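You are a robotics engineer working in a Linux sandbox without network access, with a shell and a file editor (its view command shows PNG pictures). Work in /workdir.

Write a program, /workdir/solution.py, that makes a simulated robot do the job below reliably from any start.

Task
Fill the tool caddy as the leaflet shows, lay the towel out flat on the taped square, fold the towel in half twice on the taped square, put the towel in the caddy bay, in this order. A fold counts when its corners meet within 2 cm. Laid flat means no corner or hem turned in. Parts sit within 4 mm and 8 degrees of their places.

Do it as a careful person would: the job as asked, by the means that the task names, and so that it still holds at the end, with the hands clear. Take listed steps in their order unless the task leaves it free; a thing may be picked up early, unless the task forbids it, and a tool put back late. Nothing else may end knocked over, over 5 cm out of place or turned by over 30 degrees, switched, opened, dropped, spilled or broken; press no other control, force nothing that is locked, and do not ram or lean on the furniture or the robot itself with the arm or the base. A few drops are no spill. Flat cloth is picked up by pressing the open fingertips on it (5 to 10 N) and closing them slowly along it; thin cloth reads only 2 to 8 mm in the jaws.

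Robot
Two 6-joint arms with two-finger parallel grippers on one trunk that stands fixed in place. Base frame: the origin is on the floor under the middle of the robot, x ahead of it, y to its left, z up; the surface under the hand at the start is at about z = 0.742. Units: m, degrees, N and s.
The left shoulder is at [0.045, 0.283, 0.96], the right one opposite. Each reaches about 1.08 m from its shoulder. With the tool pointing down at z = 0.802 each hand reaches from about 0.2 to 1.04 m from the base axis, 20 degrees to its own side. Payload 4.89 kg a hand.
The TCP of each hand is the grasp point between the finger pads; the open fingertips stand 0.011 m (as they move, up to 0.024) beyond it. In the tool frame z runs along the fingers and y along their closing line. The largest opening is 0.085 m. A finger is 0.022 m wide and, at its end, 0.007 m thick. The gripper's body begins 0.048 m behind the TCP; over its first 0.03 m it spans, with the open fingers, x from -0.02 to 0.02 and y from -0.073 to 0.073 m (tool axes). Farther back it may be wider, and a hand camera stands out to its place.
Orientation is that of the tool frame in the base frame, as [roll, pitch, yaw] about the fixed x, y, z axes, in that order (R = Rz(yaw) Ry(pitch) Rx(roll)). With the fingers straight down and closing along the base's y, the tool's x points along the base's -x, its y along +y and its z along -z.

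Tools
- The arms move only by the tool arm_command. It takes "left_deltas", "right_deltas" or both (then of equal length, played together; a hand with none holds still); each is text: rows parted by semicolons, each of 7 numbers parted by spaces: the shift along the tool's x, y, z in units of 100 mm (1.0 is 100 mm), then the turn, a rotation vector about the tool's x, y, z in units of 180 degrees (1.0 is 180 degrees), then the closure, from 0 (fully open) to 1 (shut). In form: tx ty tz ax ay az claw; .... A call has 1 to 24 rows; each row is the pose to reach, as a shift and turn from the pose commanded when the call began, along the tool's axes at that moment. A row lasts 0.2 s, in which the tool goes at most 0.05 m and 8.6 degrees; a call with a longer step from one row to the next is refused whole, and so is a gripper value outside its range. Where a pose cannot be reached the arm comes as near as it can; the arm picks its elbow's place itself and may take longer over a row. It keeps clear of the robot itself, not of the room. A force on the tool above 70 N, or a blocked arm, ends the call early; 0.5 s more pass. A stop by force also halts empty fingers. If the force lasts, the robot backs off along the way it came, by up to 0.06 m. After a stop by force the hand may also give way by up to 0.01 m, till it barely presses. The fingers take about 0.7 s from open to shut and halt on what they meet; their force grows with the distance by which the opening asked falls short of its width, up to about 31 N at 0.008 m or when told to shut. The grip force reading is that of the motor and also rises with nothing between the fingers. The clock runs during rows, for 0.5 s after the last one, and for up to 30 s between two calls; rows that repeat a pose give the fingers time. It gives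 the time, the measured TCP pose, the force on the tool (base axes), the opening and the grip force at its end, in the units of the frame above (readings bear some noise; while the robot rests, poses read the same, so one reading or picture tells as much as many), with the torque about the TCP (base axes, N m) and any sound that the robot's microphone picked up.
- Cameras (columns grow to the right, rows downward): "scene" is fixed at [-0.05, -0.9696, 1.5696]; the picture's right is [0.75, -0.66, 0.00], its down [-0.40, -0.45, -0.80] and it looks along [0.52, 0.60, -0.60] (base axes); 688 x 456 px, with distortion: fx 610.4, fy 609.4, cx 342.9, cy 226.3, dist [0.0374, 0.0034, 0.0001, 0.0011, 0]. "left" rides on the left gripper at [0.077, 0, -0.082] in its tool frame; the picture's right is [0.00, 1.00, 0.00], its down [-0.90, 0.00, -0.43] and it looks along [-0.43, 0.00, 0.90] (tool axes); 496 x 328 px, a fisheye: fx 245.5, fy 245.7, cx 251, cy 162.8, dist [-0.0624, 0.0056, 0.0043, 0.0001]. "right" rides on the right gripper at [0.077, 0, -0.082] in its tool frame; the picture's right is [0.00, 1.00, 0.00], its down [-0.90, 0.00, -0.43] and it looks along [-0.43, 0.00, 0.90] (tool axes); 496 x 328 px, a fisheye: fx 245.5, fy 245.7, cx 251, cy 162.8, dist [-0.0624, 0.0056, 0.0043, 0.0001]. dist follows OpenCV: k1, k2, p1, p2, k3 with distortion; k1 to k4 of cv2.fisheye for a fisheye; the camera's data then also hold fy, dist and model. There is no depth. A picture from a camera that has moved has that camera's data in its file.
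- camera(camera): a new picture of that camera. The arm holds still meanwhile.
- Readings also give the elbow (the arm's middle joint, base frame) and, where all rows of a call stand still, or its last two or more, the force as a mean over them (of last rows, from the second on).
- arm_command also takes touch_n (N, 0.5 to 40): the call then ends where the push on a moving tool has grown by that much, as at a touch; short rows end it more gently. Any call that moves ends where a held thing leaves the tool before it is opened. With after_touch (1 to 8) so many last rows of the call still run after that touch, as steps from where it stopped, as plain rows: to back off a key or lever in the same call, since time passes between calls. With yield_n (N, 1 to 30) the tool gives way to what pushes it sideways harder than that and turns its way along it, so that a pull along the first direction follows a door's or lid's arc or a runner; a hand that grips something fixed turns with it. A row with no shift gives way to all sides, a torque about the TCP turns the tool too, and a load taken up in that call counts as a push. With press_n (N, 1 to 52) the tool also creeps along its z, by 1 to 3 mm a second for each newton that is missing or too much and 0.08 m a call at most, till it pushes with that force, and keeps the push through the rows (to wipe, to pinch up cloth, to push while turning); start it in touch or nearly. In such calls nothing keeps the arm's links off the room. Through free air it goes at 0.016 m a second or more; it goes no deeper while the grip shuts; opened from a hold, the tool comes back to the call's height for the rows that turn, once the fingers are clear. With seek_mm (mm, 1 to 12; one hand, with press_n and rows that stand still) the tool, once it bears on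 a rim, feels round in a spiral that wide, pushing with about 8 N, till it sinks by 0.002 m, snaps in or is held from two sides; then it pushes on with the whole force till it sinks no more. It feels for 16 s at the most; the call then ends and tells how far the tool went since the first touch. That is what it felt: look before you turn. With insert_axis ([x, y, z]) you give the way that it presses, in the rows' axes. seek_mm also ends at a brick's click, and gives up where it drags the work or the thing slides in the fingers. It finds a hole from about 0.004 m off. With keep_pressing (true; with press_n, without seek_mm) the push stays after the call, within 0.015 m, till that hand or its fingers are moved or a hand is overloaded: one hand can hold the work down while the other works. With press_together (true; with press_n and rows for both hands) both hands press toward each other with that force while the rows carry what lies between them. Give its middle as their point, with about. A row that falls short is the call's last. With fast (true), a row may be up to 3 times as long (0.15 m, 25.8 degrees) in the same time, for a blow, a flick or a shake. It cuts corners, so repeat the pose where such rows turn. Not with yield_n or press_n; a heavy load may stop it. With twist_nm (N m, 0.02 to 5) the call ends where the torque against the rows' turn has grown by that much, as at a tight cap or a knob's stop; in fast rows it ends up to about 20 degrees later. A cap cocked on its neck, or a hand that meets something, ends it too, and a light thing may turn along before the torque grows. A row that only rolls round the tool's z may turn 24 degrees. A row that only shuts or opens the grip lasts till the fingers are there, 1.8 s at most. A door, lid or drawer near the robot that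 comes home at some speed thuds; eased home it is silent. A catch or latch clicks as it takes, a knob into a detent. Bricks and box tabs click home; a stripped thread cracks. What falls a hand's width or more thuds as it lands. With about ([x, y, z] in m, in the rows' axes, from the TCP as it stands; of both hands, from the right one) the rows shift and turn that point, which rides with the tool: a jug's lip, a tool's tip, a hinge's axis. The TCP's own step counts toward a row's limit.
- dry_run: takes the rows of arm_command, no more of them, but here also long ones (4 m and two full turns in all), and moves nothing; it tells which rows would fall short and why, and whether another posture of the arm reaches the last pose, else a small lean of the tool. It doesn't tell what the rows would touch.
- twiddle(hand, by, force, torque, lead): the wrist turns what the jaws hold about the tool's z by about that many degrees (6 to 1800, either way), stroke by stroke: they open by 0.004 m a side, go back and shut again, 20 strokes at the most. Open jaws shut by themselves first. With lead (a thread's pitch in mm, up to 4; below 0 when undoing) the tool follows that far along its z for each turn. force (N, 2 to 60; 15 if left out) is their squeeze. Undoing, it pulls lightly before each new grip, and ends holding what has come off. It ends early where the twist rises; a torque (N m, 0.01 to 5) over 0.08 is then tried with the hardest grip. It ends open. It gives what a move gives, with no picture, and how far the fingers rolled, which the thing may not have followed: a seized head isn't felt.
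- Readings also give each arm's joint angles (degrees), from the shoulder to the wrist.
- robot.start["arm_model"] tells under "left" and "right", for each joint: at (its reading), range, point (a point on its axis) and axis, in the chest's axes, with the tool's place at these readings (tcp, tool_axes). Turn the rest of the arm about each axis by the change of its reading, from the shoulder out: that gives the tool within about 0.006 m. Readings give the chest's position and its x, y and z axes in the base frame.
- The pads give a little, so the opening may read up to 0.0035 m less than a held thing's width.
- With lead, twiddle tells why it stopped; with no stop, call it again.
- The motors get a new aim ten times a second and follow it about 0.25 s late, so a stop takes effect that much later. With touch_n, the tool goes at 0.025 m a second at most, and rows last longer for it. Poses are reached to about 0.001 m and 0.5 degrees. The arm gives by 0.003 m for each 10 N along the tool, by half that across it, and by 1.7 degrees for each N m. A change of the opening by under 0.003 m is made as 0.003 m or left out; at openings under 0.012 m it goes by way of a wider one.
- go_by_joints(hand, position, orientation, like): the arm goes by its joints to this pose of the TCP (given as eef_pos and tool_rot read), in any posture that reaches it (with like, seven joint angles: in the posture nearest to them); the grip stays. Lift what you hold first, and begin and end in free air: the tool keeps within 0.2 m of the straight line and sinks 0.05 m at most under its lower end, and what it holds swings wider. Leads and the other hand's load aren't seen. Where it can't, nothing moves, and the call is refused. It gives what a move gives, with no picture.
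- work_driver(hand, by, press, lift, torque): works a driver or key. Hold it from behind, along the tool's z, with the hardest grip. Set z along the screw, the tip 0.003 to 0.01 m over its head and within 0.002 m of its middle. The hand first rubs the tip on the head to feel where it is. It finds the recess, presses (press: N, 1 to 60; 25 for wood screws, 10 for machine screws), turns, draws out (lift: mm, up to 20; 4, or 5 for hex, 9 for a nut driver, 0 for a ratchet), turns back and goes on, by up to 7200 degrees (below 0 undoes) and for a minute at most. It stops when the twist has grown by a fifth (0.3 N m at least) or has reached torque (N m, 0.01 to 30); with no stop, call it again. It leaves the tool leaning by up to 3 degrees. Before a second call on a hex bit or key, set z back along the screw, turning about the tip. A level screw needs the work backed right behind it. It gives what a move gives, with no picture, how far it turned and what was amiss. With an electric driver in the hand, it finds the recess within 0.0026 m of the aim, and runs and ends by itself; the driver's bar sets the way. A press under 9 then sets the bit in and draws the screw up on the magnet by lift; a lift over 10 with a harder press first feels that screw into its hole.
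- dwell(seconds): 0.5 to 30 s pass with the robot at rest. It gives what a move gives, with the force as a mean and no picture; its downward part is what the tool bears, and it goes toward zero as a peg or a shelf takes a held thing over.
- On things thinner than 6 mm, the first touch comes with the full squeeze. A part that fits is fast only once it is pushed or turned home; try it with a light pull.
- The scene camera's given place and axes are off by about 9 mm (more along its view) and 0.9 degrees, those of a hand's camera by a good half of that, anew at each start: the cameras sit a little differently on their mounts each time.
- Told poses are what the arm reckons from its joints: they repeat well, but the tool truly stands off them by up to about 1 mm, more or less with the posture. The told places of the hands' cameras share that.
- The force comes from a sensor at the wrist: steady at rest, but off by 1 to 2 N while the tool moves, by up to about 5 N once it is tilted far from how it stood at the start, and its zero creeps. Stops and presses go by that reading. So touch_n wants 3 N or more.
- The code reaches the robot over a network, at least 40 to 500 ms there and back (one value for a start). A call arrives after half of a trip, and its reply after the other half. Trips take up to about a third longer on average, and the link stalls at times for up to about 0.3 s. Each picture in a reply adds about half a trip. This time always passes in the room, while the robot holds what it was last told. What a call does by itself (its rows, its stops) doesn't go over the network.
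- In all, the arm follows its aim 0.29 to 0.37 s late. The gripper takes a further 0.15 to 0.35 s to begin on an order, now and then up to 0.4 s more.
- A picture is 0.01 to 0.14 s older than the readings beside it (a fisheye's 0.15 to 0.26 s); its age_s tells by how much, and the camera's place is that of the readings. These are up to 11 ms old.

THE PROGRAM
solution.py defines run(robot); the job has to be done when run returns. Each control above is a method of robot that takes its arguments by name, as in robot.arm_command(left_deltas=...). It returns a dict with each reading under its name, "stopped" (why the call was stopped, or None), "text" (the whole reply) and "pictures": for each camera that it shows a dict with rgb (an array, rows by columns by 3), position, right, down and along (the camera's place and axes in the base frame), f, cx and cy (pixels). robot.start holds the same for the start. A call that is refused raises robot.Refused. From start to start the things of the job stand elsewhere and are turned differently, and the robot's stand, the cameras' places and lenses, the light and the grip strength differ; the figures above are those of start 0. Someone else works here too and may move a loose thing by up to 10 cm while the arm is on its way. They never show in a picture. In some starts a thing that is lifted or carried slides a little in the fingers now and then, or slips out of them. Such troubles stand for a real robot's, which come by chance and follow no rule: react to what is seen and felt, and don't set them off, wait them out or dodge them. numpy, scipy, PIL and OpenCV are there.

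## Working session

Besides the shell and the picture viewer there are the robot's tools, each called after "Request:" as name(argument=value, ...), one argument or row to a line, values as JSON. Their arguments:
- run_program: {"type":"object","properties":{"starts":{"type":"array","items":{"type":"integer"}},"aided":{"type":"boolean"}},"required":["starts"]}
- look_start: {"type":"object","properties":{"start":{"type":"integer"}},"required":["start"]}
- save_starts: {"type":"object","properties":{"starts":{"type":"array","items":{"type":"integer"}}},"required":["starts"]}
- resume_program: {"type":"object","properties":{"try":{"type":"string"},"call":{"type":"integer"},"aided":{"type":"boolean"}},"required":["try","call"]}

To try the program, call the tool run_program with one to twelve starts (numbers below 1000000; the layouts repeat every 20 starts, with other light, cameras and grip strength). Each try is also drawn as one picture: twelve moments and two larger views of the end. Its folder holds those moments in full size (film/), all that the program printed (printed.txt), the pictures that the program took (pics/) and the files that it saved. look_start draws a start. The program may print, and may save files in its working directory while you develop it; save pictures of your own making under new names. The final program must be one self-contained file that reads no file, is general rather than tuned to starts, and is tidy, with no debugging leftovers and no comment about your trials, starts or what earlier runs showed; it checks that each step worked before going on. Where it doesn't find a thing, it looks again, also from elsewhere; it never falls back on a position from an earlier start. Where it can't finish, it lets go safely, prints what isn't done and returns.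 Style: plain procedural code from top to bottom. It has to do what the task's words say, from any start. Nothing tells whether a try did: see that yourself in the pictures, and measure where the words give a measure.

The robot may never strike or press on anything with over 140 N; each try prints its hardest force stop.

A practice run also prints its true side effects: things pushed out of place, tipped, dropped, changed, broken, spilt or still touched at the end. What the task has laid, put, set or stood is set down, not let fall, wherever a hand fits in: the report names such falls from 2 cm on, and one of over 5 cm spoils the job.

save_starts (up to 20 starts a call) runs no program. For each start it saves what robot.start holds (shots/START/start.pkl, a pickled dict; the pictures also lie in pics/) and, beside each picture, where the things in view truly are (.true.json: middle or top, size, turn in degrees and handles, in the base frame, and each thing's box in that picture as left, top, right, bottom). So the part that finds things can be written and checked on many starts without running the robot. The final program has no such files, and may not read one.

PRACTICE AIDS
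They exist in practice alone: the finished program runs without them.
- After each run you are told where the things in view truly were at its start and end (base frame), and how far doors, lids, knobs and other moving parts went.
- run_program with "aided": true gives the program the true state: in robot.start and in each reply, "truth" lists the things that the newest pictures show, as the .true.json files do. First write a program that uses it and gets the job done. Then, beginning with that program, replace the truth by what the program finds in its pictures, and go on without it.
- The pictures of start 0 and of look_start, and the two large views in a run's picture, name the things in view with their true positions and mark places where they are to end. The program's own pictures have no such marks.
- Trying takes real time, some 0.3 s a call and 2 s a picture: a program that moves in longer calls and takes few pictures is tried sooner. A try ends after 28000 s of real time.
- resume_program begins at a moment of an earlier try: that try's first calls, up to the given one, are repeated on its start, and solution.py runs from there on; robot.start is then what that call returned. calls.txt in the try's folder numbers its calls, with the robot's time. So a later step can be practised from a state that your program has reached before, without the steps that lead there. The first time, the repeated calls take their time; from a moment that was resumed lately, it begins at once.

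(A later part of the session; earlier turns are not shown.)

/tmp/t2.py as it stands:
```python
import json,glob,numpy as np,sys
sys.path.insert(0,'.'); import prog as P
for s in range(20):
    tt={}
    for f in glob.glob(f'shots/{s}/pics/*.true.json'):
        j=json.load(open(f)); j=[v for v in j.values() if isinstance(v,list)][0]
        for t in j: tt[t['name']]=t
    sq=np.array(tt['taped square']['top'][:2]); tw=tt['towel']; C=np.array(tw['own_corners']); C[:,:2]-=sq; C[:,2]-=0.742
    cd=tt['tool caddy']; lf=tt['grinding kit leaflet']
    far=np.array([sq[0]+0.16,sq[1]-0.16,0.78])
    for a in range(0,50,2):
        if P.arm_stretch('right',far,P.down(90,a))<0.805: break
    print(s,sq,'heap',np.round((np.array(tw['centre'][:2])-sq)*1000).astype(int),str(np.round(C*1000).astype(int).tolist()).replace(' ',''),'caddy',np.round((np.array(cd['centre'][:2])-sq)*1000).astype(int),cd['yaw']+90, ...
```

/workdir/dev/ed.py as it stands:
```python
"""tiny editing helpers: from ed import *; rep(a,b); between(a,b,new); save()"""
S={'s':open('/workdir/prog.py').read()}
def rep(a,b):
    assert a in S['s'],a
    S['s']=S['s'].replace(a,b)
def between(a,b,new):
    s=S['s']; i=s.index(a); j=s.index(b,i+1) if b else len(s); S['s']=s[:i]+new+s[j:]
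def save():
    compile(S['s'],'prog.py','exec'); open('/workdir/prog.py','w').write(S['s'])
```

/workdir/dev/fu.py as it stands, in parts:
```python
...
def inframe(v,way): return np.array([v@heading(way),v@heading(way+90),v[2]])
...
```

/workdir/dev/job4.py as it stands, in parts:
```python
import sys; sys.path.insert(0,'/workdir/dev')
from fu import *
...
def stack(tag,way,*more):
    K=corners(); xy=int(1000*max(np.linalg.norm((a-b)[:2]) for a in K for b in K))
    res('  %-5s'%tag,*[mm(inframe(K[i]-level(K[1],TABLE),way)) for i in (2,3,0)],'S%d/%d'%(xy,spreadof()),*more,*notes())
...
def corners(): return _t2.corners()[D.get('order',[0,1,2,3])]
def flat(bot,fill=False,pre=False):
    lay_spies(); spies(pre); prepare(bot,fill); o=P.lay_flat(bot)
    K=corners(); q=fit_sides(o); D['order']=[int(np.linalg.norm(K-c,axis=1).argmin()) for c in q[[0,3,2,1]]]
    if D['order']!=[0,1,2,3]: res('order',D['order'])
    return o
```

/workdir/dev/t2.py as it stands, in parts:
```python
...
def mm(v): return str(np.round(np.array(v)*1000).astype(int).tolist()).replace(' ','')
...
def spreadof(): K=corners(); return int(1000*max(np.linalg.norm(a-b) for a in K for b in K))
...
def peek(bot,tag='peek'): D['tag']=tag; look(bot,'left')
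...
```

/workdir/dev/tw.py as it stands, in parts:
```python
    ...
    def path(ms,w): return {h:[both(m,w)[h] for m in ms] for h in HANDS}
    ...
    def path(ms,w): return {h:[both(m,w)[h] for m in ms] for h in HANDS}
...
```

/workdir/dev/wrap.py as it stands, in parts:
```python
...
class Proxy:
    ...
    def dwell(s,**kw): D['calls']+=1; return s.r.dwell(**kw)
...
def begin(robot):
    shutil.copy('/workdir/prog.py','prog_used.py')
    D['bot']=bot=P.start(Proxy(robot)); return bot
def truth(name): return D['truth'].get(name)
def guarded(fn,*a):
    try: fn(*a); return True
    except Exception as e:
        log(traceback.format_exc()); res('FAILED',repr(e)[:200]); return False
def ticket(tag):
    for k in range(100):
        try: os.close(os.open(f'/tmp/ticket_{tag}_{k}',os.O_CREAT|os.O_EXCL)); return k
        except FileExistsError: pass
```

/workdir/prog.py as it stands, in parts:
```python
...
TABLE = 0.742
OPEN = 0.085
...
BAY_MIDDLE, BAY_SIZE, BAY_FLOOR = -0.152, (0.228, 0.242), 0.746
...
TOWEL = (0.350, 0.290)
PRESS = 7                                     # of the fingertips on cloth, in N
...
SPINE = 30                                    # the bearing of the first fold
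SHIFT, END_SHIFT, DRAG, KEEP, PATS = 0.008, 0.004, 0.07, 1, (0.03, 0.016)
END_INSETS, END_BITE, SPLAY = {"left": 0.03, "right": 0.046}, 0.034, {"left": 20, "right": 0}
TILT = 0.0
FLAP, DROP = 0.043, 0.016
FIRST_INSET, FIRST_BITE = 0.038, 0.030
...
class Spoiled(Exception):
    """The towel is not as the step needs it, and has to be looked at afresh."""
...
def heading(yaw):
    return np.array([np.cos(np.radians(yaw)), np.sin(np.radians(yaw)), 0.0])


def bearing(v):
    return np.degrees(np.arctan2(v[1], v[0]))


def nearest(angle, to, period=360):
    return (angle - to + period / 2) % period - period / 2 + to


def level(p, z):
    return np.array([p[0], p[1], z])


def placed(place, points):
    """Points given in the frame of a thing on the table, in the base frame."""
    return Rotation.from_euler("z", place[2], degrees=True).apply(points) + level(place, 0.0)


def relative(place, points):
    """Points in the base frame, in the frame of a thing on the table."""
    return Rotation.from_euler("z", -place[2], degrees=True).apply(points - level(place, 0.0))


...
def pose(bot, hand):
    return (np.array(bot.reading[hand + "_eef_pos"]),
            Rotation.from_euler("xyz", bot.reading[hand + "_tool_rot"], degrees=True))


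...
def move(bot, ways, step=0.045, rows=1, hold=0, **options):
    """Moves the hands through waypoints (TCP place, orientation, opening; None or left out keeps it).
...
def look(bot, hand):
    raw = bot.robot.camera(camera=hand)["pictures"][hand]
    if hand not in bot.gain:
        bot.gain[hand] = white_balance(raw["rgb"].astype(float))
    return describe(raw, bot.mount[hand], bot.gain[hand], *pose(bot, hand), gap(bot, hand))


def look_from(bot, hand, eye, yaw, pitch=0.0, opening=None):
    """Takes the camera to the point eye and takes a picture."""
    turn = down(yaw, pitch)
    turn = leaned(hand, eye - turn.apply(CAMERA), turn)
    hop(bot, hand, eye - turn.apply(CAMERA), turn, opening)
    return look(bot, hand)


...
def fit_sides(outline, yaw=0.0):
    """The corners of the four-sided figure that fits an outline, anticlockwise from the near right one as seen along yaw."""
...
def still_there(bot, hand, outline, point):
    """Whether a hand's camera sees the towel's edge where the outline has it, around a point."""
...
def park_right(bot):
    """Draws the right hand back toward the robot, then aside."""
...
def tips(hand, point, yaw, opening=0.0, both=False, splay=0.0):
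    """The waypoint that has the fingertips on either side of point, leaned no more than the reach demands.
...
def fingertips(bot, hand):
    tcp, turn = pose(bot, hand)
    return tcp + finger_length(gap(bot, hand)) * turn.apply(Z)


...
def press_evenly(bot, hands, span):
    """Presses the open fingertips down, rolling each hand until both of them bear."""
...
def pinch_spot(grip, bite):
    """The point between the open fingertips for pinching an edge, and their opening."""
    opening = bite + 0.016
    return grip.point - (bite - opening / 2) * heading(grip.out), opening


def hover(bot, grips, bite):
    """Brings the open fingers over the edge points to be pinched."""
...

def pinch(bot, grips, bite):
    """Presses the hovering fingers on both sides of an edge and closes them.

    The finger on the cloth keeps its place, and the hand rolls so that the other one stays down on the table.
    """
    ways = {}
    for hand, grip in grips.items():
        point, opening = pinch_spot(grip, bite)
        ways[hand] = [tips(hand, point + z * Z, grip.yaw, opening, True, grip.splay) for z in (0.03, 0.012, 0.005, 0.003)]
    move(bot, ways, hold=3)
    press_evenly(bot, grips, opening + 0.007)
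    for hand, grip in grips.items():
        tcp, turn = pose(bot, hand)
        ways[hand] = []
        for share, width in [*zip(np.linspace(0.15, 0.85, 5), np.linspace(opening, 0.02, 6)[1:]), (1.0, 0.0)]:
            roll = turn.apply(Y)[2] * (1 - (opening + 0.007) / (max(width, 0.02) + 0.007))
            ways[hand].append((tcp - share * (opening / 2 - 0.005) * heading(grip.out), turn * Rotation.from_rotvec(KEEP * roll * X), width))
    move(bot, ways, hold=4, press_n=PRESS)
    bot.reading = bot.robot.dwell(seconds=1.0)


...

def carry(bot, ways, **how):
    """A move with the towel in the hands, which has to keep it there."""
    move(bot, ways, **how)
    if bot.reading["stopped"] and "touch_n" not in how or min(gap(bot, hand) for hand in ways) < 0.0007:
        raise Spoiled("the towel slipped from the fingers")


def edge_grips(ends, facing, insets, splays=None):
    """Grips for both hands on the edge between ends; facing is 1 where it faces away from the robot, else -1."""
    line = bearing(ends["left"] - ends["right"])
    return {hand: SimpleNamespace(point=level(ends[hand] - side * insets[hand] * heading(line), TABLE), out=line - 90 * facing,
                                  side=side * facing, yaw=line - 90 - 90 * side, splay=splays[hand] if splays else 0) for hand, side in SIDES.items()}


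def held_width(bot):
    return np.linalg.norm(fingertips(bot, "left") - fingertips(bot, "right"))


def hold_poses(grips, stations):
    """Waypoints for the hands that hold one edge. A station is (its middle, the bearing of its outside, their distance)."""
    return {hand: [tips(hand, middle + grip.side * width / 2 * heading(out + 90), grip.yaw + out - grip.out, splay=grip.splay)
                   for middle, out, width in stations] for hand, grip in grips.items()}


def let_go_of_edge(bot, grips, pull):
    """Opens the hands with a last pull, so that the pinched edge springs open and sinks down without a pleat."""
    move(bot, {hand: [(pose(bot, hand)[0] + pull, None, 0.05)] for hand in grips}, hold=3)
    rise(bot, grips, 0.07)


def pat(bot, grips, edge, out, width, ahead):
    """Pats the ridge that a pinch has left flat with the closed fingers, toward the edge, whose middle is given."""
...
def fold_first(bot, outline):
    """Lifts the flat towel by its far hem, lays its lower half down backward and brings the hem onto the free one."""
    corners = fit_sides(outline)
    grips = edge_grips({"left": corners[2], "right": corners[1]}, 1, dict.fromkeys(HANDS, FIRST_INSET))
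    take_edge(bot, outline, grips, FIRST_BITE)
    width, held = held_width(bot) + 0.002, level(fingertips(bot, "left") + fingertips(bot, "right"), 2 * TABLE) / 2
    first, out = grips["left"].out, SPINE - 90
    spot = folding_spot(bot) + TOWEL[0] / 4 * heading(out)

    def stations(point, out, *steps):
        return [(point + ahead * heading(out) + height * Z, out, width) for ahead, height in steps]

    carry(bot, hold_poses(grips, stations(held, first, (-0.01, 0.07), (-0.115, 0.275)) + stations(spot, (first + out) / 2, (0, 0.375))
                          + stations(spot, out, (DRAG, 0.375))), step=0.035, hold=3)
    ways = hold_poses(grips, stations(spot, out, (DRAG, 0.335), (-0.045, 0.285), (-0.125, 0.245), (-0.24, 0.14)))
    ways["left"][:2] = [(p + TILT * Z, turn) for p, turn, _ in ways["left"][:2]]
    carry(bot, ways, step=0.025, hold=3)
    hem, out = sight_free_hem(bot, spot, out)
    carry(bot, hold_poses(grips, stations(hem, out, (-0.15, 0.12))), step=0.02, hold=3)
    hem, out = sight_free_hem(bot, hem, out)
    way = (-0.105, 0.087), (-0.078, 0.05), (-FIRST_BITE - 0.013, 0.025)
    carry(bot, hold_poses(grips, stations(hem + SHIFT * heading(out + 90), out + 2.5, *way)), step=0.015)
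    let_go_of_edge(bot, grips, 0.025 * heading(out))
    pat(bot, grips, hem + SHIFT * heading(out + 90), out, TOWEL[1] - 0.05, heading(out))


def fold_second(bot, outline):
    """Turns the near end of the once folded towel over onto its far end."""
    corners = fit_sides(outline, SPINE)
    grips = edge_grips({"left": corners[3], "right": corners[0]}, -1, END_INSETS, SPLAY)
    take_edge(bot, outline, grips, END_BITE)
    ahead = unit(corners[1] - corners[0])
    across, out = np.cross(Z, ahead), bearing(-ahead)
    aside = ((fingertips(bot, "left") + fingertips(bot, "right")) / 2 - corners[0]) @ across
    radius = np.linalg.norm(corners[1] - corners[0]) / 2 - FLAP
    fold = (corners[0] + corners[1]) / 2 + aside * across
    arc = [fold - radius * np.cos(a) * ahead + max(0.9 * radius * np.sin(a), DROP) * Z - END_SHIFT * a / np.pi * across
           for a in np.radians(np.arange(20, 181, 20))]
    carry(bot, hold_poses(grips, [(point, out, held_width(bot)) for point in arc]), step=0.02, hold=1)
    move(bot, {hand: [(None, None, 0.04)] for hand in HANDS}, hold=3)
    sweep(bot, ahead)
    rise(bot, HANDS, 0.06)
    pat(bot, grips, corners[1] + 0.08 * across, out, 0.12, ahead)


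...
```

```bash
cd /workdir; cat > /tmp/e1.py <<'E'
import sys; sys.path.insert(0,'/workdir/dev')
from ed import *
between('def pinch(bot, grips, bite):','def carry(bot, ways','''def pinch(bot, grips, bite, layers):
    """Presses the hovering fingers on both sides of an edge of so many layers (None: unknown) and closes them.

    The finger on the cloth keeps its place, and the hand rolls so that the other one stays down on the table.
    """
    ways, thickness = {}, 0.0006 + 0.0007 * (layers or 1)
    for hand, grip in grips.items():
        point, opening = pinch_spot(grip, bite)
        roll = Rotation.from_rotvec(thickness / (opening + 0.007) * heading(grip.out + 90))
        way = [tips(hand, point + z * Z, grip.yaw, opening, True, grip.splay) for z in (0.03, 0.012, 0.005, 0.003)]
        ways[hand] = [(p, roll * turn) for p, turn, _ in way]
    move(bot, ways, hold=3)
    if layers is None:
        press_evenly(bot, grips, opening + 0.007)
    else:
        move(bot, {hand: [()] for hand in grips}, rows=5, press_n=PRESS)
    widths = np.linspace(opening, 0.02, int((opening - 0.02) / CLOSING) + 1)
    for hand, grip in grips.items():
        tcp, turn = pose(bot, hand)
        ways[hand] = []
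        for reached, asked in zip([*widths, 0.008], [*widths[1:], 0.0, 0.0]):
            roll = turn.apply(Y)[2] * (1 - (opening + 0.007) / (max(reached, 0.02) + 0.007))
            ways[hand].append((tcp - (opening - reached) / 2 * heading(grip.out), turn * Rotation.from_rotvec(KEEP * roll * X), asked))
    move(bot, ways, hold=3, press_n=PRESS)
    bot.reading = bot.robot.dwell(seconds=1.0)


def take_edge(bot, outline, grips, bite, layers=None):
    """Pinches the towel's edge, once the hands' cameras have shown that it has not been moved."""
    hover(bot, grips, bite)
    if not all(still_there(bot, hand, outline, grip.point) for hand, grip in grips.items()):
        raise Spoiled("the towel is not where it was seen")
    pinch(bot, grips, bite, layers)


''')
rep('0.008, 0.004, 0.07, 1, (0.03, 0.016)','0.008, 0.001, 0.07, 0.85, (0.03, 0.016)')
rep('TILT = 0.0\n','CLOSING = 0.0033\n')
rep('''    ways = hold_poses(grips, stations(spot, out, (DRAG, 0.335), (-0.045, 0.285), (-0.125, 0.245), (-0.24, 0.14)))
    ways["left"][:2] = [(p + TILT * Z, turn) for p, turn, _ in ways["left"][:2]]
    carry(bot, ways, step=0.025, hold=3)
''','''    carry(bot, hold_poses(grips, stations(spot, out, (DRAG, 0.335), (-0.045, 0.285), (-0.125, 0.245), (-0.24, 0.14))), step=0.025, hold=3)
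''')
rep('take_edge(bot, outline, grips, FIRST_BITE)','take_edge(bot, outline, grips, FIRST_BITE, 1)')
rep('take_edge(bot, outline, grips, END_BITE)','take_edge(bot, outline, grips, END_BITE, 2)')
rep('FLAP, DROP = 0.043, 0.016','FLAP, DROP = 0.043, 0.016')
rep('"right": 0.046}, 0.034,','"right": 0.046}, 0.033,')
save()
E
python3 /tmp/e1.py; cat > solution.py <<'E'
import sys; sys.path.insert(0,'/workdir/dev')
from job4 import *
def stow2(bot,q,two,bite,z,name):
    """q: corners; far edge from q[1] (stack) to q[2]"""
    first=bearing(q[2]-q[1])-90; u,v=heading(first),heading(first+90)
    if two: G=edge_grips({'left':q[2],'right':q[1]},1,{'left':0.03,'right':0.04},{'left':18,'right':0})
    else: G={'left':SimpleNamespace(point=q[1]+0.075*v,out=first,side=0,splay=0,yaw=first-90)}
    for g in G.values(): g.point=level(g.point,z)
    hover(bot,G,bite); peek(bot,'before'+name); k0=corners()[1]; P.PRESS=9; P.pinch(bot,G,bite,4); P.PRESS=7
    def probe(tag,way,cams=('left',)):
        for c in cams: D['tag']=tag+name; look(bot,c)
        stack(' '+tag,way)
    D['tag']='pin'+name; look(bot,'right' if two else 'left'); stack(' pin',first,'c1',mm(inframe(corners()[1]-level(k0,z),first)))
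    tip=np.mean([fingertips(bot,h) for h in G],axis=0); w=held_width(bot) if two else 0; length=TOWEL[1]/2
    aside=(tip-(q[1]+q[2])/2)@v
    hang,out=length-bite,nearest(bot.caddy[2],0,90); a=heading(out)
    bay=placed(bot.caddy,[BAY_MIDDLE,0,BAY_FLOOR])+aside*heading(out+90)
    foot=bay-(length/2+0.005)*a
    carry(bot,hold_poses(G,[(tip+0.06*Z-0.02*u,first,w)]),step=0.02,hold=2)
    for h in G: D['tag']='lifted'+name; look(bot,h)
    carry(bot,hold_poses(G,[(tip+hang*(Z-0.6*u),first,w),(tip+(hang+0.07)*Z-0.6*hang*u,first,w),(foot+(hang+0.07)*Z,out,w)]),step=0.025,hold=3)
    end=bay+(length/2-bite-0.005)*a+0.025*Z
    carry(bot,hold_poses(G,[(foot+(hang+0.01)*Z,out,w),(foot+hang*(0.55*a+0.75*Z),out,w),(end,out,w)]),step=0.015,hold=2)
    probe('laid',out)
    let_go_of_edge(bot,G,0.02*a); probe('free',out)
    P.PATS=(0.045,0.03,0.016)
    P.pat(bot,G,end-0.025*Z+(bite+0.01)*a-(0.005 if two else 0.055)*heading(out+90),out,0.125 if two else 0,a); P.PATS=(0.03,0.016)
    park_right(bot)
    D['tag']='bay'+name; look_from(bot,'left',placed(bot.caddy,[BAY_MIDDLE,0,TABLE])+0.25*Z,0,-12,OPEN)
    stack('BAY'+name,out,'centre',mm(relative(bot.caddy,np.array(truth('towel')['centre']))[:2]-[BAY_MIDDLE,0]))
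    return out
def job(bot):
    k=ticket('x'); two=k%3<2; bite=(0.048,0.055,0.055)[k%3]; res(k,'two' if two else 'one',bite)
    o=flat(bot)
    for step in (first,second):
        if o is not None: o=step(bot,o)
    if o is None: return
    out=stow2(bot,fit_sides(o,SPINE),two,bite,TABLE,'A')
    if spreadof()<25:
        K=corners(); u=heading(out); v=heading(out+90); c=(K@u).max()*u+(K@v).min()*v+TABLE*Z
        stow2(bot,[None,c,c+0.175*v],not two,0.052,BAY_FLOOR,'B')
def run(robot):
    guarded(job,begin(robot))
E
python3 -c "import solution"
```

```text
(no output)
```

Request:
run_program(
  starts=[400,401,403,404,405,408,409,410,412,413,415,417],
  aided=true,
)

```text
start 400: the program ran to its end; ended at 407 s after 182 calls; force stops 0; side effects: none; picture: runs/048_start400/film.png
truly, at the start (base frame, m): tool caddy middle [0.571, -0.225, 0.756], turned -93.0 degrees; agate mortar middle [0.483, -0.423, 0.761], turned -94.0 degrees; brass sieve middle [0.556, -0.428, 0.76], turned -94.0 degrees; agate pestle middle [0.614, -0.432, 0.783], turned -94.0 degrees; powder brush middle [0.664, -0.436, 0.797], turned -94.0 degrees; micro spatula middle [0.715, -0.439, 0.802], turned -94.0 degrees; towel middle [0.616, 0.096, 0.76], its own corners [[0.59, 0.02, 0.743], [0.549, 0.112, 0.743], [0.603, 0.226, 0.743], [0.725, 0.074, 0.743]], 30% lying open; taped square top [0.65, 0.16, 0.742], turned -90.0 degrees; caddy bay top [0.534, -0.223, 0.746], turned -93.0 degrees; white drying tray middle [0.596, -0.431, 0.754], turned -94.0 degrees; grinding kit leaflet middle [0.891, -0.361, 0.875], turned -95.0 degrees
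truly, at the end (base frame, m): tool caddy middle [0.571, -0.225, 0.756], turned -92.0 degrees; agate mortar middle [0.483, -0.423, 0.761], turned -94.0 degrees; brass sieve middle [0.556, -0.428, 0.76], turned -94.0 degrees; agate pestle middle [0.614, -0.432, 0.783], turned -94.0 degrees; powder brush middle [0.664, -0.436, 0.797], turned -94.0 degrees; micro spatula middle [0.715, -0.439, 0.802], turned -94.0 degrees; towel middle [0.533, -0.228, 0.751], its own corners [[0.599, -0.317, 0.756], [0.595, -0.31, 0.747], [0.607, -0.304, 0.747], [0.601, -0.318, 0.749]], 26% lying open; taped square top [0.65, 0.16, 0.742], turned -90.0 degrees; caddy bay top [0.534, -0.223, 0.746], turned -92.0 degrees; white drying tray middle [0.596, -0.431, 0.754], turned -94.0 degrees; grinding kit leaflet middle [0.891, -0.361, 0.875], turned -95.0 degrees

start 401: the program ran to its end; ended at 293 s after 162 calls; force stops 0; side effects: none; picture: runs/048_start401/film.png
truly, at the start (base frame, m): tool caddy middle [0.624, -0.077, 0.756], turned -93.0 degrees; agate mortar middle [0.478, -0.285, 0.761], turned -90.0 degrees; brass sieve middle [0.551, -0.286, 0.76], turned -90.0 degrees; agate pestle middle [0.609, -0.286, 0.783], turned -90.0 degrees; powder brush middle [0.66, -0.286, 0.797], turned -90.0 degrees; micro spatula middle [0.711, -0.286, 0.802], turned -90.0 degrees; towel middle [0.535, 0.241, 0.759], its own corners [[0.491, 0.153, 0.743], [0.51, 0.292, 0.751], [0.501, 0.405, 0.743], [0.678, 0.206, 0.743]], 36% lying open; taped square top [0.65, 0.31, 0.742], turned -90.0 degrees; caddy bay top [0.588, -0.075, 0.746], turned -93.0 degrees; white drying tray middle [0.591, -0.286, 0.754], turned -90.0 degrees; grinding kit leaflet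 middle [0.919, -0.189, 0.875], turned -88.0 degrees
truly, at the end (base frame, m): tool caddy middle [0.624, -0.077, 0.756], turned -93.0 degrees; agate mortar middle [0.478, -0.285, 0.761], turned -90.0 degrees; brass sieve middle [0.551, -0.286, 0.76], turned -90.0 degrees; agate pestle middle [0.609, -0.286, 0.783], turned -90.0 degrees; powder brush middle [0.66, -0.286, 0.797], turned -90.0 degrees; micro spatula middle [0.711, -0.286, 0.802], turned -90.0 degrees; towel middle [0.587, -0.085, 0.752], its own corners [[0.666, -0.164, 0.754], [0.664, -0.152, 0.747], [0.673, -0.15, 0.747], [0.668, -0.164, 0.751]], 25% lying open; taped square top [0.65, 0.31, 0.742], turned -90.0 degrees; caddy bay top [0.588, -0.075, 0.746], turned -93.0 degrees; white drying tray middle [0.591, -0.286, 0.754], turned -90.0 degrees; grinding kit leaflet middle [0.919, -0.189, 0.875], turned -88.0 degrees

start 403: the program ran to its end; ended at 254 s after 135 calls; force stops 0; side effects: none; picture: runs/048_start403/film.png
truly, at the start (base frame, m): tool caddy middle [0.522, -0.098, 0.756], turned 178.0 degrees; agate mortar middle [0.377, -0.325, 0.761], turned -90.0 degrees; brass sieve middle [0.45, -0.325, 0.76], turned -90.0 degrees; agate pestle middle [0.508, -0.325, 0.783], turned -90.0 degrees; powder brush middle [0.559, -0.325, 0.797], turned -90.0 degrees; micro spatula middle [0.61, -0.325, 0.802], turned -90.0 degrees; towel middle [0.438, 0.155, 0.758], its own corners [[0.396, 0.101, 0.743], [0.373, 0.196, 0.757], [0.438, 0.306, 0.743], [0.537, 0.076, 0.743]], 32% lying open; taped square top [0.55, 0.26, 0.742], turned -90.0 degrees; caddy bay top [0.524, -0.062, 0.746], turned 178.0 degrees; grinding kit leaflet middle [0.825, -0.132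, 0.875], turned -96.0 degrees; white drying tray middle [0.49, -0.325, 0.754], turned -90.0 degrees
truly, at the end (base frame, m): tool caddy middle [0.522, -0.098, 0.756], turned 178.0 degrees; agate mortar middle [0.377, -0.325, 0.761], turned -90.0 degrees; brass sieve middle [0.45, -0.325, 0.76], turned -90.0 degrees; agate pestle middle [0.508, -0.325, 0.783], turned -90.0 degrees; powder brush middle [0.559, -0.325, 0.797], turned -90.0 degrees; micro spatula middle [0.61, -0.325, 0.802], turned -90.0 degrees; towel middle [0.516, -0.052, 0.754], its own corners [[0.577, -0.152, 0.748], [0.477, -0.04, 0.747], [0.487, -0.039, 0.747], [0.581, -0.149, 0.747]], 26% lying open; taped square top [0.55, 0.26, 0.742], turned -90.0 degrees; caddy bay top [0.524, -0.062, 0.746], turned 178.0 degrees; grinding kit leaflet middle [0.844, -0.133, 0.875], turned -98.0 degrees; white drying tray middle [0.49, -0.325, 0.754], turned -90.0 degrees

start 404: the program ran to its end; ended at 317 s after 166 calls; force stops 0; side effects: none; picture: runs/048_start404/film.png
truly, at the start (base frame, m): tool caddy middle [0.491, -0.206, 0.756], turned -103.0 degrees; agate mortar middle [0.377, -0.425, 0.761], turned -90.0 degrees; brass sieve middle [0.45, -0.425, 0.76], turned -90.0 degrees; agate pestle middle [0.508, -0.425, 0.783], turned -90.0 degrees; powder brush middle [0.559, -0.425, 0.797], turned -90.0 degrees; micro spatula middle [0.61, -0.425, 0.802], turned -90.0 degrees; towel middle [0.442, 0.036, 0.759], its own corners [[0.397, -0.03, 0.743], [0.421, 0.099, 0.753], [0.436, 0.19, 0.743], [0.553, -0.022, 0.743]], 32% lying open; taped square top [0.55, 0.16, 0.742], turned -90.0 degrees; caddy bay top [0.455, -0.198, 0.746], turned -103.0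 degrees; white drying tray middle [0.49, -0.425, 0.754], turned -90.0 degrees; grinding kit leaflet middle [0.807, -0.232, 0.875], turned -91.0 degrees
truly, at the end (base frame, m): tool caddy middle [0.491, -0.206, 0.756], turned -103.0 degrees; agate mortar middle [0.377, -0.425, 0.761], turned -90.0 degrees; brass sieve middle [0.45, -0.425, 0.76], turned -90.0 degrees; agate pestle middle [0.508, -0.425, 0.783], turned -90.0 degrees; powder brush middle [0.559, -0.425, 0.797], turned -90.0 degrees; micro spatula middle [0.61, -0.425, 0.802], turned -90.0 degrees; towel middle [0.465, -0.21, 0.755], its own corners [[0.528, -0.297, 0.757], [0.526, -0.286, 0.747], [0.534, -0.284, 0.747], [0.532, -0.296, 0.748]], 24% lying open; taped square top [0.55, 0.16, 0.742], turned -90.0 degrees; caddy bay top [0.455, -0.198, 0.746], turned -103.0 degrees; white drying tray middle [0.49, -0.425, 0.754], turned -90.0 degrees; grinding kit leaflet middle [0.807, -0.232, 0.875], turned -91.0 degrees

start 405: the program ran to its end; ended at 320 s after 165 calls; force stops 0; side effects: none; picture: runs/048_start405/film.png
truly, at the start (base frame, m): tool caddy middle [0.594, -0.176, 0.756], turned -94.0 degrees; agate mortar middle [0.485, -0.382, 0.761], turned -92.0 degrees; brass sieve middle [0.558, -0.384, 0.76], turned -92.0 degrees; agate pestle middle [0.616, -0.386, 0.783], turned -92.0 degrees; powder brush middle [0.667, -0.387, 0.797], turned -92.0 degrees; micro spatula middle [0.718, -0.389, 0.802], turned -92.0 degrees; towel middle [0.582, 0.112, 0.759], its own corners [[0.569, 0.025, 0.743], [0.506, 0.139, 0.769], [0.523, 0.265, 0.743], [0.676, 0.093, 0.743]], 33% lying open; taped square top [0.65, 0.21, 0.742], turned -90.0 degrees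; caddy bay top [0.557, -0.173, 0.746], turned -94.0 degrees; white drying tray middle [0.598, -0.385, 0.754], turned -92.0 degrees; grinding kit leaflet middle [0.917, -0.289, 0.875], turned -76.0 degrees
truly, at the end (base frame, m): tool caddy middle [0.587, -0.176, 0.756], turned -94.0 degrees; agate mortar middle [0.485, -0.382, 0.761], turned -92.0 degrees; brass sieve middle [0.558, -0.384, 0.76], turned -92.0 degrees; agate pestle middle [0.616, -0.386, 0.783], turned -92.0 degrees; powder brush middle [0.667, -0.387, 0.797], turned -92.0 degrees; micro spatula middle [0.718, -0.389, 0.802], turned -92.0 degrees; towel middle [0.531, -0.17, 0.755], its own corners [[0.602, -0.251, 0.757], [0.598, -0.254, 0.747], [0.631, -0.186, 0.747], [0.609, -0.212, 0.752]], 26% lying open; taped square top [0.65, 0.21, 0.742], turned -90.0 degrees; caddy bay top [0.551, -0.173, 0.746], turned -94.0 degrees; white drying tray middle [0.598, -0.385, 0.754], turned -92.0 degrees; grinding kit leaflet middle [0.917, -0.289, 0.875], turned -76.0 degrees

start 408: the program ran to its end; ended at 233 s after 138 calls; force stops 0; side effects: none; picture: runs/048_start408/film.png
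truly, at the start (base frame, m): tool caddy middle [0.516, -0.174, 0.756], turned -87.0 degrees; agate mortar middle [0.438, -0.381, 0.761], turned -89.0 degrees; brass sieve middle [0.511, -0.379, 0.76], turned -89.0 degrees; agate pestle middle [0.569, -0.378, 0.783], turned -89.0 degrees; powder brush middle [0.62, -0.377, 0.797], turned -89.0 degrees; micro spatula middle [0.671, -0.376, 0.802], turned -89.0 degrees; towel middle [0.495, 0.176, 0.76], its own corners [[0.464, 0.114, 0.743], [0.463, 0.233, 0.757], [0.476, 0.326, 0.743], [0.606, 0.122, 0.744]], 31% lying open; taped square top [0.6, 0.21, 0.742], turned -90.0 degrees; caddy bay top [0.479, -0.176, 0.746], turned -87.0 degrees; white drying tray middle [0.551, -0.379, 0.754], turned -89.0 degrees; grinding kit leaflet middle [0.862, -0.204, 0.875], turned -97.0 degrees
truly, at the end (base frame, m): tool caddy middle [0.516, -0.174, 0.756], turned -87.0 degrees; agate mortar middle [0.438, -0.381, 0.761], turned -89.0 degrees; brass sieve middle [0.511, -0.379, 0.76], turned -89.0 degrees; agate pestle middle [0.569, -0.378, 0.783], turned -89.0 degrees; powder brush middle [0.62, -0.377, 0.797], turned -89.0 degrees; micro spatula middle [0.671, -0.376, 0.802], turned -89.0 degrees; towel middle [0.476, -0.154, 0.758], its own corners [[0.53, -0.259, 0.752], [0.465, -0.102, 0.747], [0.479, -0.148, 0.747], [0.534, -0.258, 0.747]], 24% lying open; taped square top [0.6, 0.21, 0.742], turned -90.0 degrees; caddy bay top [0.479, -0.176, 0.746], turned -87.0 degrees; white drying tray middle [0.551, -0.379, 0.754], turned -89.0 degrees; grinding kit leaflet middle [0.862, -0.204, 0.875], turned -97.0 degrees

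start 409: the program ran to its end; ended at 250 s after 136 calls; force stops 0; side effects: none; picture: runs/048_start409/film.png
truly, at the start (base frame, m): tool caddy middle [0.519, -0.186, 0.756], turned -90.0 degrees; agate mortar middle [0.377, -0.375, 0.761], turned -90.0 degrees; brass sieve middle [0.45, -0.375, 0.76], turned -90.0 degrees; agate pestle middle [0.508, -0.375, 0.783], turned -90.0 degrees; powder brush middle [0.559, -0.375, 0.797], turned -90.0 degrees; micro spatula middle [0.61, -0.375, 0.802], turned -90.0 degrees; towel middle [0.508, 0.109, 0.759], its own corners [[0.457, 0.019, 0.743], [0.424, 0.132, 0.746], [0.51, 0.277, 0.743], [0.615, 0.04, 0.743]], 35% lying open; taped square top [0.55, 0.21, 0.742], turned -90.0 degrees; caddy bay top [0.482, -0.186, 0.746], turned -90.0 degrees; grinding kit leaflet middle [0.831, -0.22, 0.875], turned -77.0 degrees; white drying tray middle [0.49, -0.375, 0.754], turned -90.0 degrees
truly, at the end (base frame, m): tool caddy middle [0.519, -0.186, 0.756], turned -90.0 degrees; agate mortar middle [0.377, -0.375, 0.761], turned -90.0 degrees; brass sieve middle [0.45, -0.375, 0.76], turned -90.0 degrees; agate pestle middle [0.508, -0.375, 0.783], turned -90.0 degrees; powder brush middle [0.559, -0.375, 0.797], turned -90.0 degrees; micro spatula middle [0.61, -0.375, 0.802], turned -90.0 degrees; towel middle [0.489, -0.178, 0.753], its own corners [[0.552, -0.278, 0.755], [0.505, -0.159, 0.747], [0.563, -0.261, 0.754], [0.558, -0.273, 0.755]], 26% lying open; taped square top [0.55, 0.21, 0.742], turned -90.0 degrees; caddy bay top [0.482, -0.186, 0.746], turned -90.0 degrees; white drying tray middle [0.49, -0.375, 0.754], turned -90.0 degrees; grinding kit leaflet middle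 [0.831, -0.22, 0.875], turned -77.0 degrees

start 410: the program ran to its end; ended at 296 s after 166 calls; force stops 0; side effects: none; picture: runs/048_start410/film.png
truly, at the start (base frame, m): tool caddy middle [0.629, -0.278, 0.756], turned -94.0 degrees; agate mortar middle [0.527, -0.475, 0.761], turned -90.0 degrees; brass sieve middle [0.6, -0.475, 0.76], turned -90.0 degrees; agate pestle middle [0.658, -0.475, 0.783], turned -90.0 degrees; powder brush middle [0.709, -0.475, 0.797], turned -90.0 degrees; micro spatula middle [0.76, -0.475, 0.802], turned -90.0 degrees; towel middle [0.677, 0.07, 0.758], its own corners [[0.62, 0.022, 0.743], [0.6, 0.106, 0.754], [0.714, 0.229, 0.743], [0.776, -0.017, 0.743]], 36% lying open; taped square top [0.7, 0.11, 0.742], turned -90.0 degrees; caddy bay top [0.593, -0.275, 0.746], turned -94.0 degrees; white drying tray middle [0.64, -0.475, 0.754], turned -90.0 degrees; grinding kit leaflet middle [0.972, -0.339, 0.875], turned -87.0 degrees
truly, at the end (base frame, m): tool caddy middle [0.629, -0.278, 0.756], turned -94.0 degrees; agate mortar middle [0.527, -0.475, 0.761], turned -90.0 degrees; brass sieve middle [0.6, -0.475, 0.76], turned -90.0 degrees; agate pestle middle [0.658, -0.475, 0.783], turned -90.0 degrees; powder brush middle [0.709, -0.475, 0.797], turned -90.0 degrees; micro spatula middle [0.76, -0.475, 0.802], turned -90.0 degrees; towel middle [0.592, -0.279, 0.754], its own corners [[0.665, -0.367, 0.754], [0.636, -0.354, 0.747], [0.668, -0.363, 0.747], [0.667, -0.37, 0.749]], 26% lying open; taped square top [0.7, 0.11, 0.742], turned -90.0 degrees; caddy bay top [0.593, -0.275, 0.746], turned -94.0 degrees; white drying tray middle [0.64, -0.475, 0.754], turned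 -90.0 degrees; grinding kit leaflet middle [0.972, -0.339, 0.875], turned -87.0 degrees

start 412: the program ran to its end; ended at 267 s after 138 calls; force stops 0; side effects: none; picture: runs/048_start412/film.png
truly, at the start (base frame, m): tool caddy middle [0.461, -0.128, 0.756], turned -94.0 degrees; agate mortar middle [0.338, -0.327, 0.761], turned -89.0 degrees; brass sieve middle [0.411, -0.326, 0.76], turned -89.0 degrees; agate pestle middle [0.469, -0.325, 0.783], turned -89.0 degrees; powder brush middle [0.52, -0.324, 0.797], turned -89.0 degrees; micro spatula middle [0.571, -0.323, 0.802], turned -89.0 degrees; towel middle [0.404, 0.161, 0.759], its own corners [[0.346, 0.117, 0.743], [0.35, 0.208, 0.75], [0.454, 0.306, 0.744], [0.504, 0.074, 0.743]], 33% lying open; taped square top [0.5, 0.26, 0.742], turned -90.0 degrees; caddy bay top [0.424, -0.126, 0.746], turned -94.0 degrees; grinding kit leaflet middle [0.765, -0.224, 0.875], turned -93.0 degrees; white drying tray middle [0.451, -0.325, 0.754], turned -89.0 degrees
truly, at the end (base frame, m): tool caddy middle [0.461, -0.128, 0.756], turned -94.0 degrees; agate mortar middle [0.338, -0.327, 0.761], turned -89.0 degrees; brass sieve middle [0.411, -0.326, 0.76], turned -89.0 degrees; agate pestle middle [0.469, -0.325, 0.783], turned -89.0 degrees; powder brush middle [0.52, -0.324, 0.797], turned -89.0 degrees; micro spatula middle [0.571, -0.323, 0.802], turned -89.0 degrees; towel middle [0.43, -0.115, 0.752], its own corners [[0.478, -0.217, 0.756], [0.393, -0.083, 0.747], [0.492, -0.212, 0.747], [0.487, -0.215, 0.751]], 26% lying open; taped square top [0.5, 0.26, 0.742], turned -90.0 degrees; caddy bay top [0.424, -0.126, 0.746], turned -94.0 degrees; white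 drying tray middle [0.451, -0.325, 0.754], turned -89.0 degrees; grinding kit leaflet middle [0.765, -0.224, 0.875], turned -93.0 degrees

start 413: the program ran to its end; ended at 301 s after 167 calls; force stops 0; side effects: none; picture: runs/048_start413/film.png
truly, at the start (base frame, m): tool caddy middle [0.474, -0.273, 0.756], turned -83.0 degrees; agate mortar middle [0.377, -0.475, 0.761], turned -90.0 degrees; brass sieve middle [0.45, -0.475, 0.76], turned -90.0 degrees; agate pestle middle [0.508, -0.475, 0.783], turned -90.0 degrees; powder brush middle [0.559, -0.475, 0.797], turned -90.0 degrees; micro spatula middle [0.61, -0.475, 0.802], turned -90.0 degrees; towel middle [0.453, 0.022, 0.758], its own corners [[0.393, -0.031, 0.743], [0.412, 0.093, 0.767], [0.476, 0.177, 0.743], [0.557, -0.067, 0.743]], 34% lying open; taped square top [0.55, 0.11, 0.742], turned -90.0 degrees; caddy bay top [0.438, -0.277, 0.746], turned -83.0 degrees; grinding kit leaflet middle [0.802, -0.348, 0.875], turned -94.0 degrees; white drying tray middle [0.49, -0.475, 0.754], turned -90.0 degrees
truly, at the end (base frame, m): tool caddy middle [0.474, -0.273, 0.756], turned -83.0 degrees; agate mortar middle [0.377, -0.475, 0.761], turned -90.0 degrees; brass sieve middle [0.45, -0.475, 0.76], turned -90.0 degrees; agate pestle middle [0.508, -0.475, 0.783], turned -90.0 degrees; powder brush middle [0.559, -0.475, 0.797], turned -90.0 degrees; micro spatula middle [0.61, -0.475, 0.802], turned -90.0 degrees; towel middle [0.434, -0.283, 0.75], its own corners [[0.513, -0.361, 0.756], [0.508, -0.357, 0.747], [0.518, -0.348, 0.747], [0.519, -0.354, 0.749]], 26% lying open; taped square top [0.55, 0.11, 0.742], turned -90.0 degrees; caddy bay top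 [0.438, -0.277, 0.746], turned -83.0 degrees; white drying tray middle [0.49, -0.475, 0.754], turned -90.0 degrees; grinding kit leaflet middle [0.802, -0.348, 0.875], turned -94.0 degrees

start 415: the program ran to its end; ended at 301 s after 168 calls; force stops 0; side effects: none; picture: runs/048_start415/film.png
truly, at the start (base frame, m): tool caddy middle [0.485, -0.072, 0.756], turned -90.0 degrees; agate mortar middle [0.38, -0.279, 0.761], turned -85.0 degrees; brass sieve middle [0.453, -0.273, 0.76], turned -85.0 degrees; agate pestle middle [0.51, -0.268, 0.783], turned -85.0 degrees; powder brush middle [0.561, -0.263, 0.797], turned -85.0 degrees; micro spatula middle [0.612, -0.258, 0.802], turned -85.0 degrees; towel middle [0.524, 0.289, 0.759], its own corners [[0.472, 0.219, 0.743], [0.514, 0.358, 0.744], [0.54, 0.443, 0.743], [0.606, 0.214, 0.743]], 30% lying open; taped square top [0.55, 0.31, 0.742], turned -90.0 degrees; caddy bay top [0.448, -0.072, 0.746], turned -90.0 degrees; grinding kit leaflet middle [0.797, -0.072, 0.875], turned -83.0 degrees; white drying tray middle [0.492, -0.269, 0.754], turned -85.0 degrees
truly, at the end (base frame, m): tool caddy middle [0.476, -0.073, 0.756], turned -88.0 degrees; agate mortar middle [0.38, -0.279, 0.761], turned -85.0 degrees; brass sieve middle [0.453, -0.273, 0.76], turned -85.0 degrees; agate pestle middle [0.51, -0.268, 0.783], turned -85.0 degrees; powder brush middle [0.561, -0.263, 0.797], turned -85.0 degrees; micro spatula middle [0.612, -0.258, 0.802], turned -85.0 degrees; towel middle [0.45, -0.086, 0.752], its own corners [[0.537, -0.155, 0.757], [0.531, -0.153, 0.747], [0.541, -0.146, 0.747], [0.538, -0.151, 0.751]], 25% lying open; taped square top [0.55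, 0.31, 0.742], turned -90.0 degrees; caddy bay top [0.44, -0.074, 0.746], turned -88.0 degrees; white drying tray middle [0.492, -0.269, 0.754], turned -85.0 degrees; grinding kit leaflet middle [0.797, -0.072, 0.875], turned -83.0 degrees

start 417: the program ran to its end; ended at 301 s after 166 calls; force stops 0; side effects: none; picture: runs/048_start417/film.png
truly, at the start (base frame, m): tool caddy middle [0.656, -0.13, 0.756], turned -86.0 degrees; agate mortar middle [0.527, -0.325, 0.761], turned -90.0 degrees; brass sieve middle [0.6, -0.325, 0.76], turned -90.0 degrees; agate pestle middle [0.658, -0.325, 0.783], turned -90.0 degrees; powder brush middle [0.709, -0.325, 0.797], turned -90.0 degrees; micro spatula middle [0.76, -0.325, 0.802], turned -90.0 degrees; towel middle [0.584, 0.196, 0.758], its own corners [[0.53, 0.137, 0.743], [0.538, 0.246, 0.762], [0.601, 0.358, 0.743], [0.66, 0.127, 0.743]], 32% lying open; taped square top [0.7, 0.26, 0.742], turned -90.0 degrees; caddy bay top [0.62, -0.132, 0.746], turned -86.0 degrees; white drying tray middle [0.64, -0.325, 0.754], turned -90.0 degrees
truly, at the end (base frame, m): tool caddy middle [0.656, -0.13, 0.756], turned -86.0 degrees; agate mortar middle [0.527, -0.325, 0.761], turned -90.0 degrees; brass sieve middle [0.6, -0.325, 0.76], turned -90.0 degrees; agate pestle middle [0.658, -0.325, 0.783], turned -90.0 degrees; powder brush middle [0.709, -0.325, 0.797], turned -90.0 degrees; micro spatula middle [0.76, -0.325, 0.802], turned -90.0 degrees; towel middle [0.616, -0.138, 0.753], its own corners [[0.699, -0.218, 0.757], [0.692, -0.199, 0.747], [0.693, -0.204, 0.748], [0.704, -0.214, 0.747]], 26% lying open; taped square top [0.7, 0.26, 0.742], turned -90.0 degrees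; caddy bay top [0.62, -0.132, 0.746], turned -86.0 degrees; white drying tray middle [0.64, -0.325, 0.754], turned -90.0 degrees; grinding kit leaflet middle [0.998, -0.183, 0.875], turned -104.0 degrees
```

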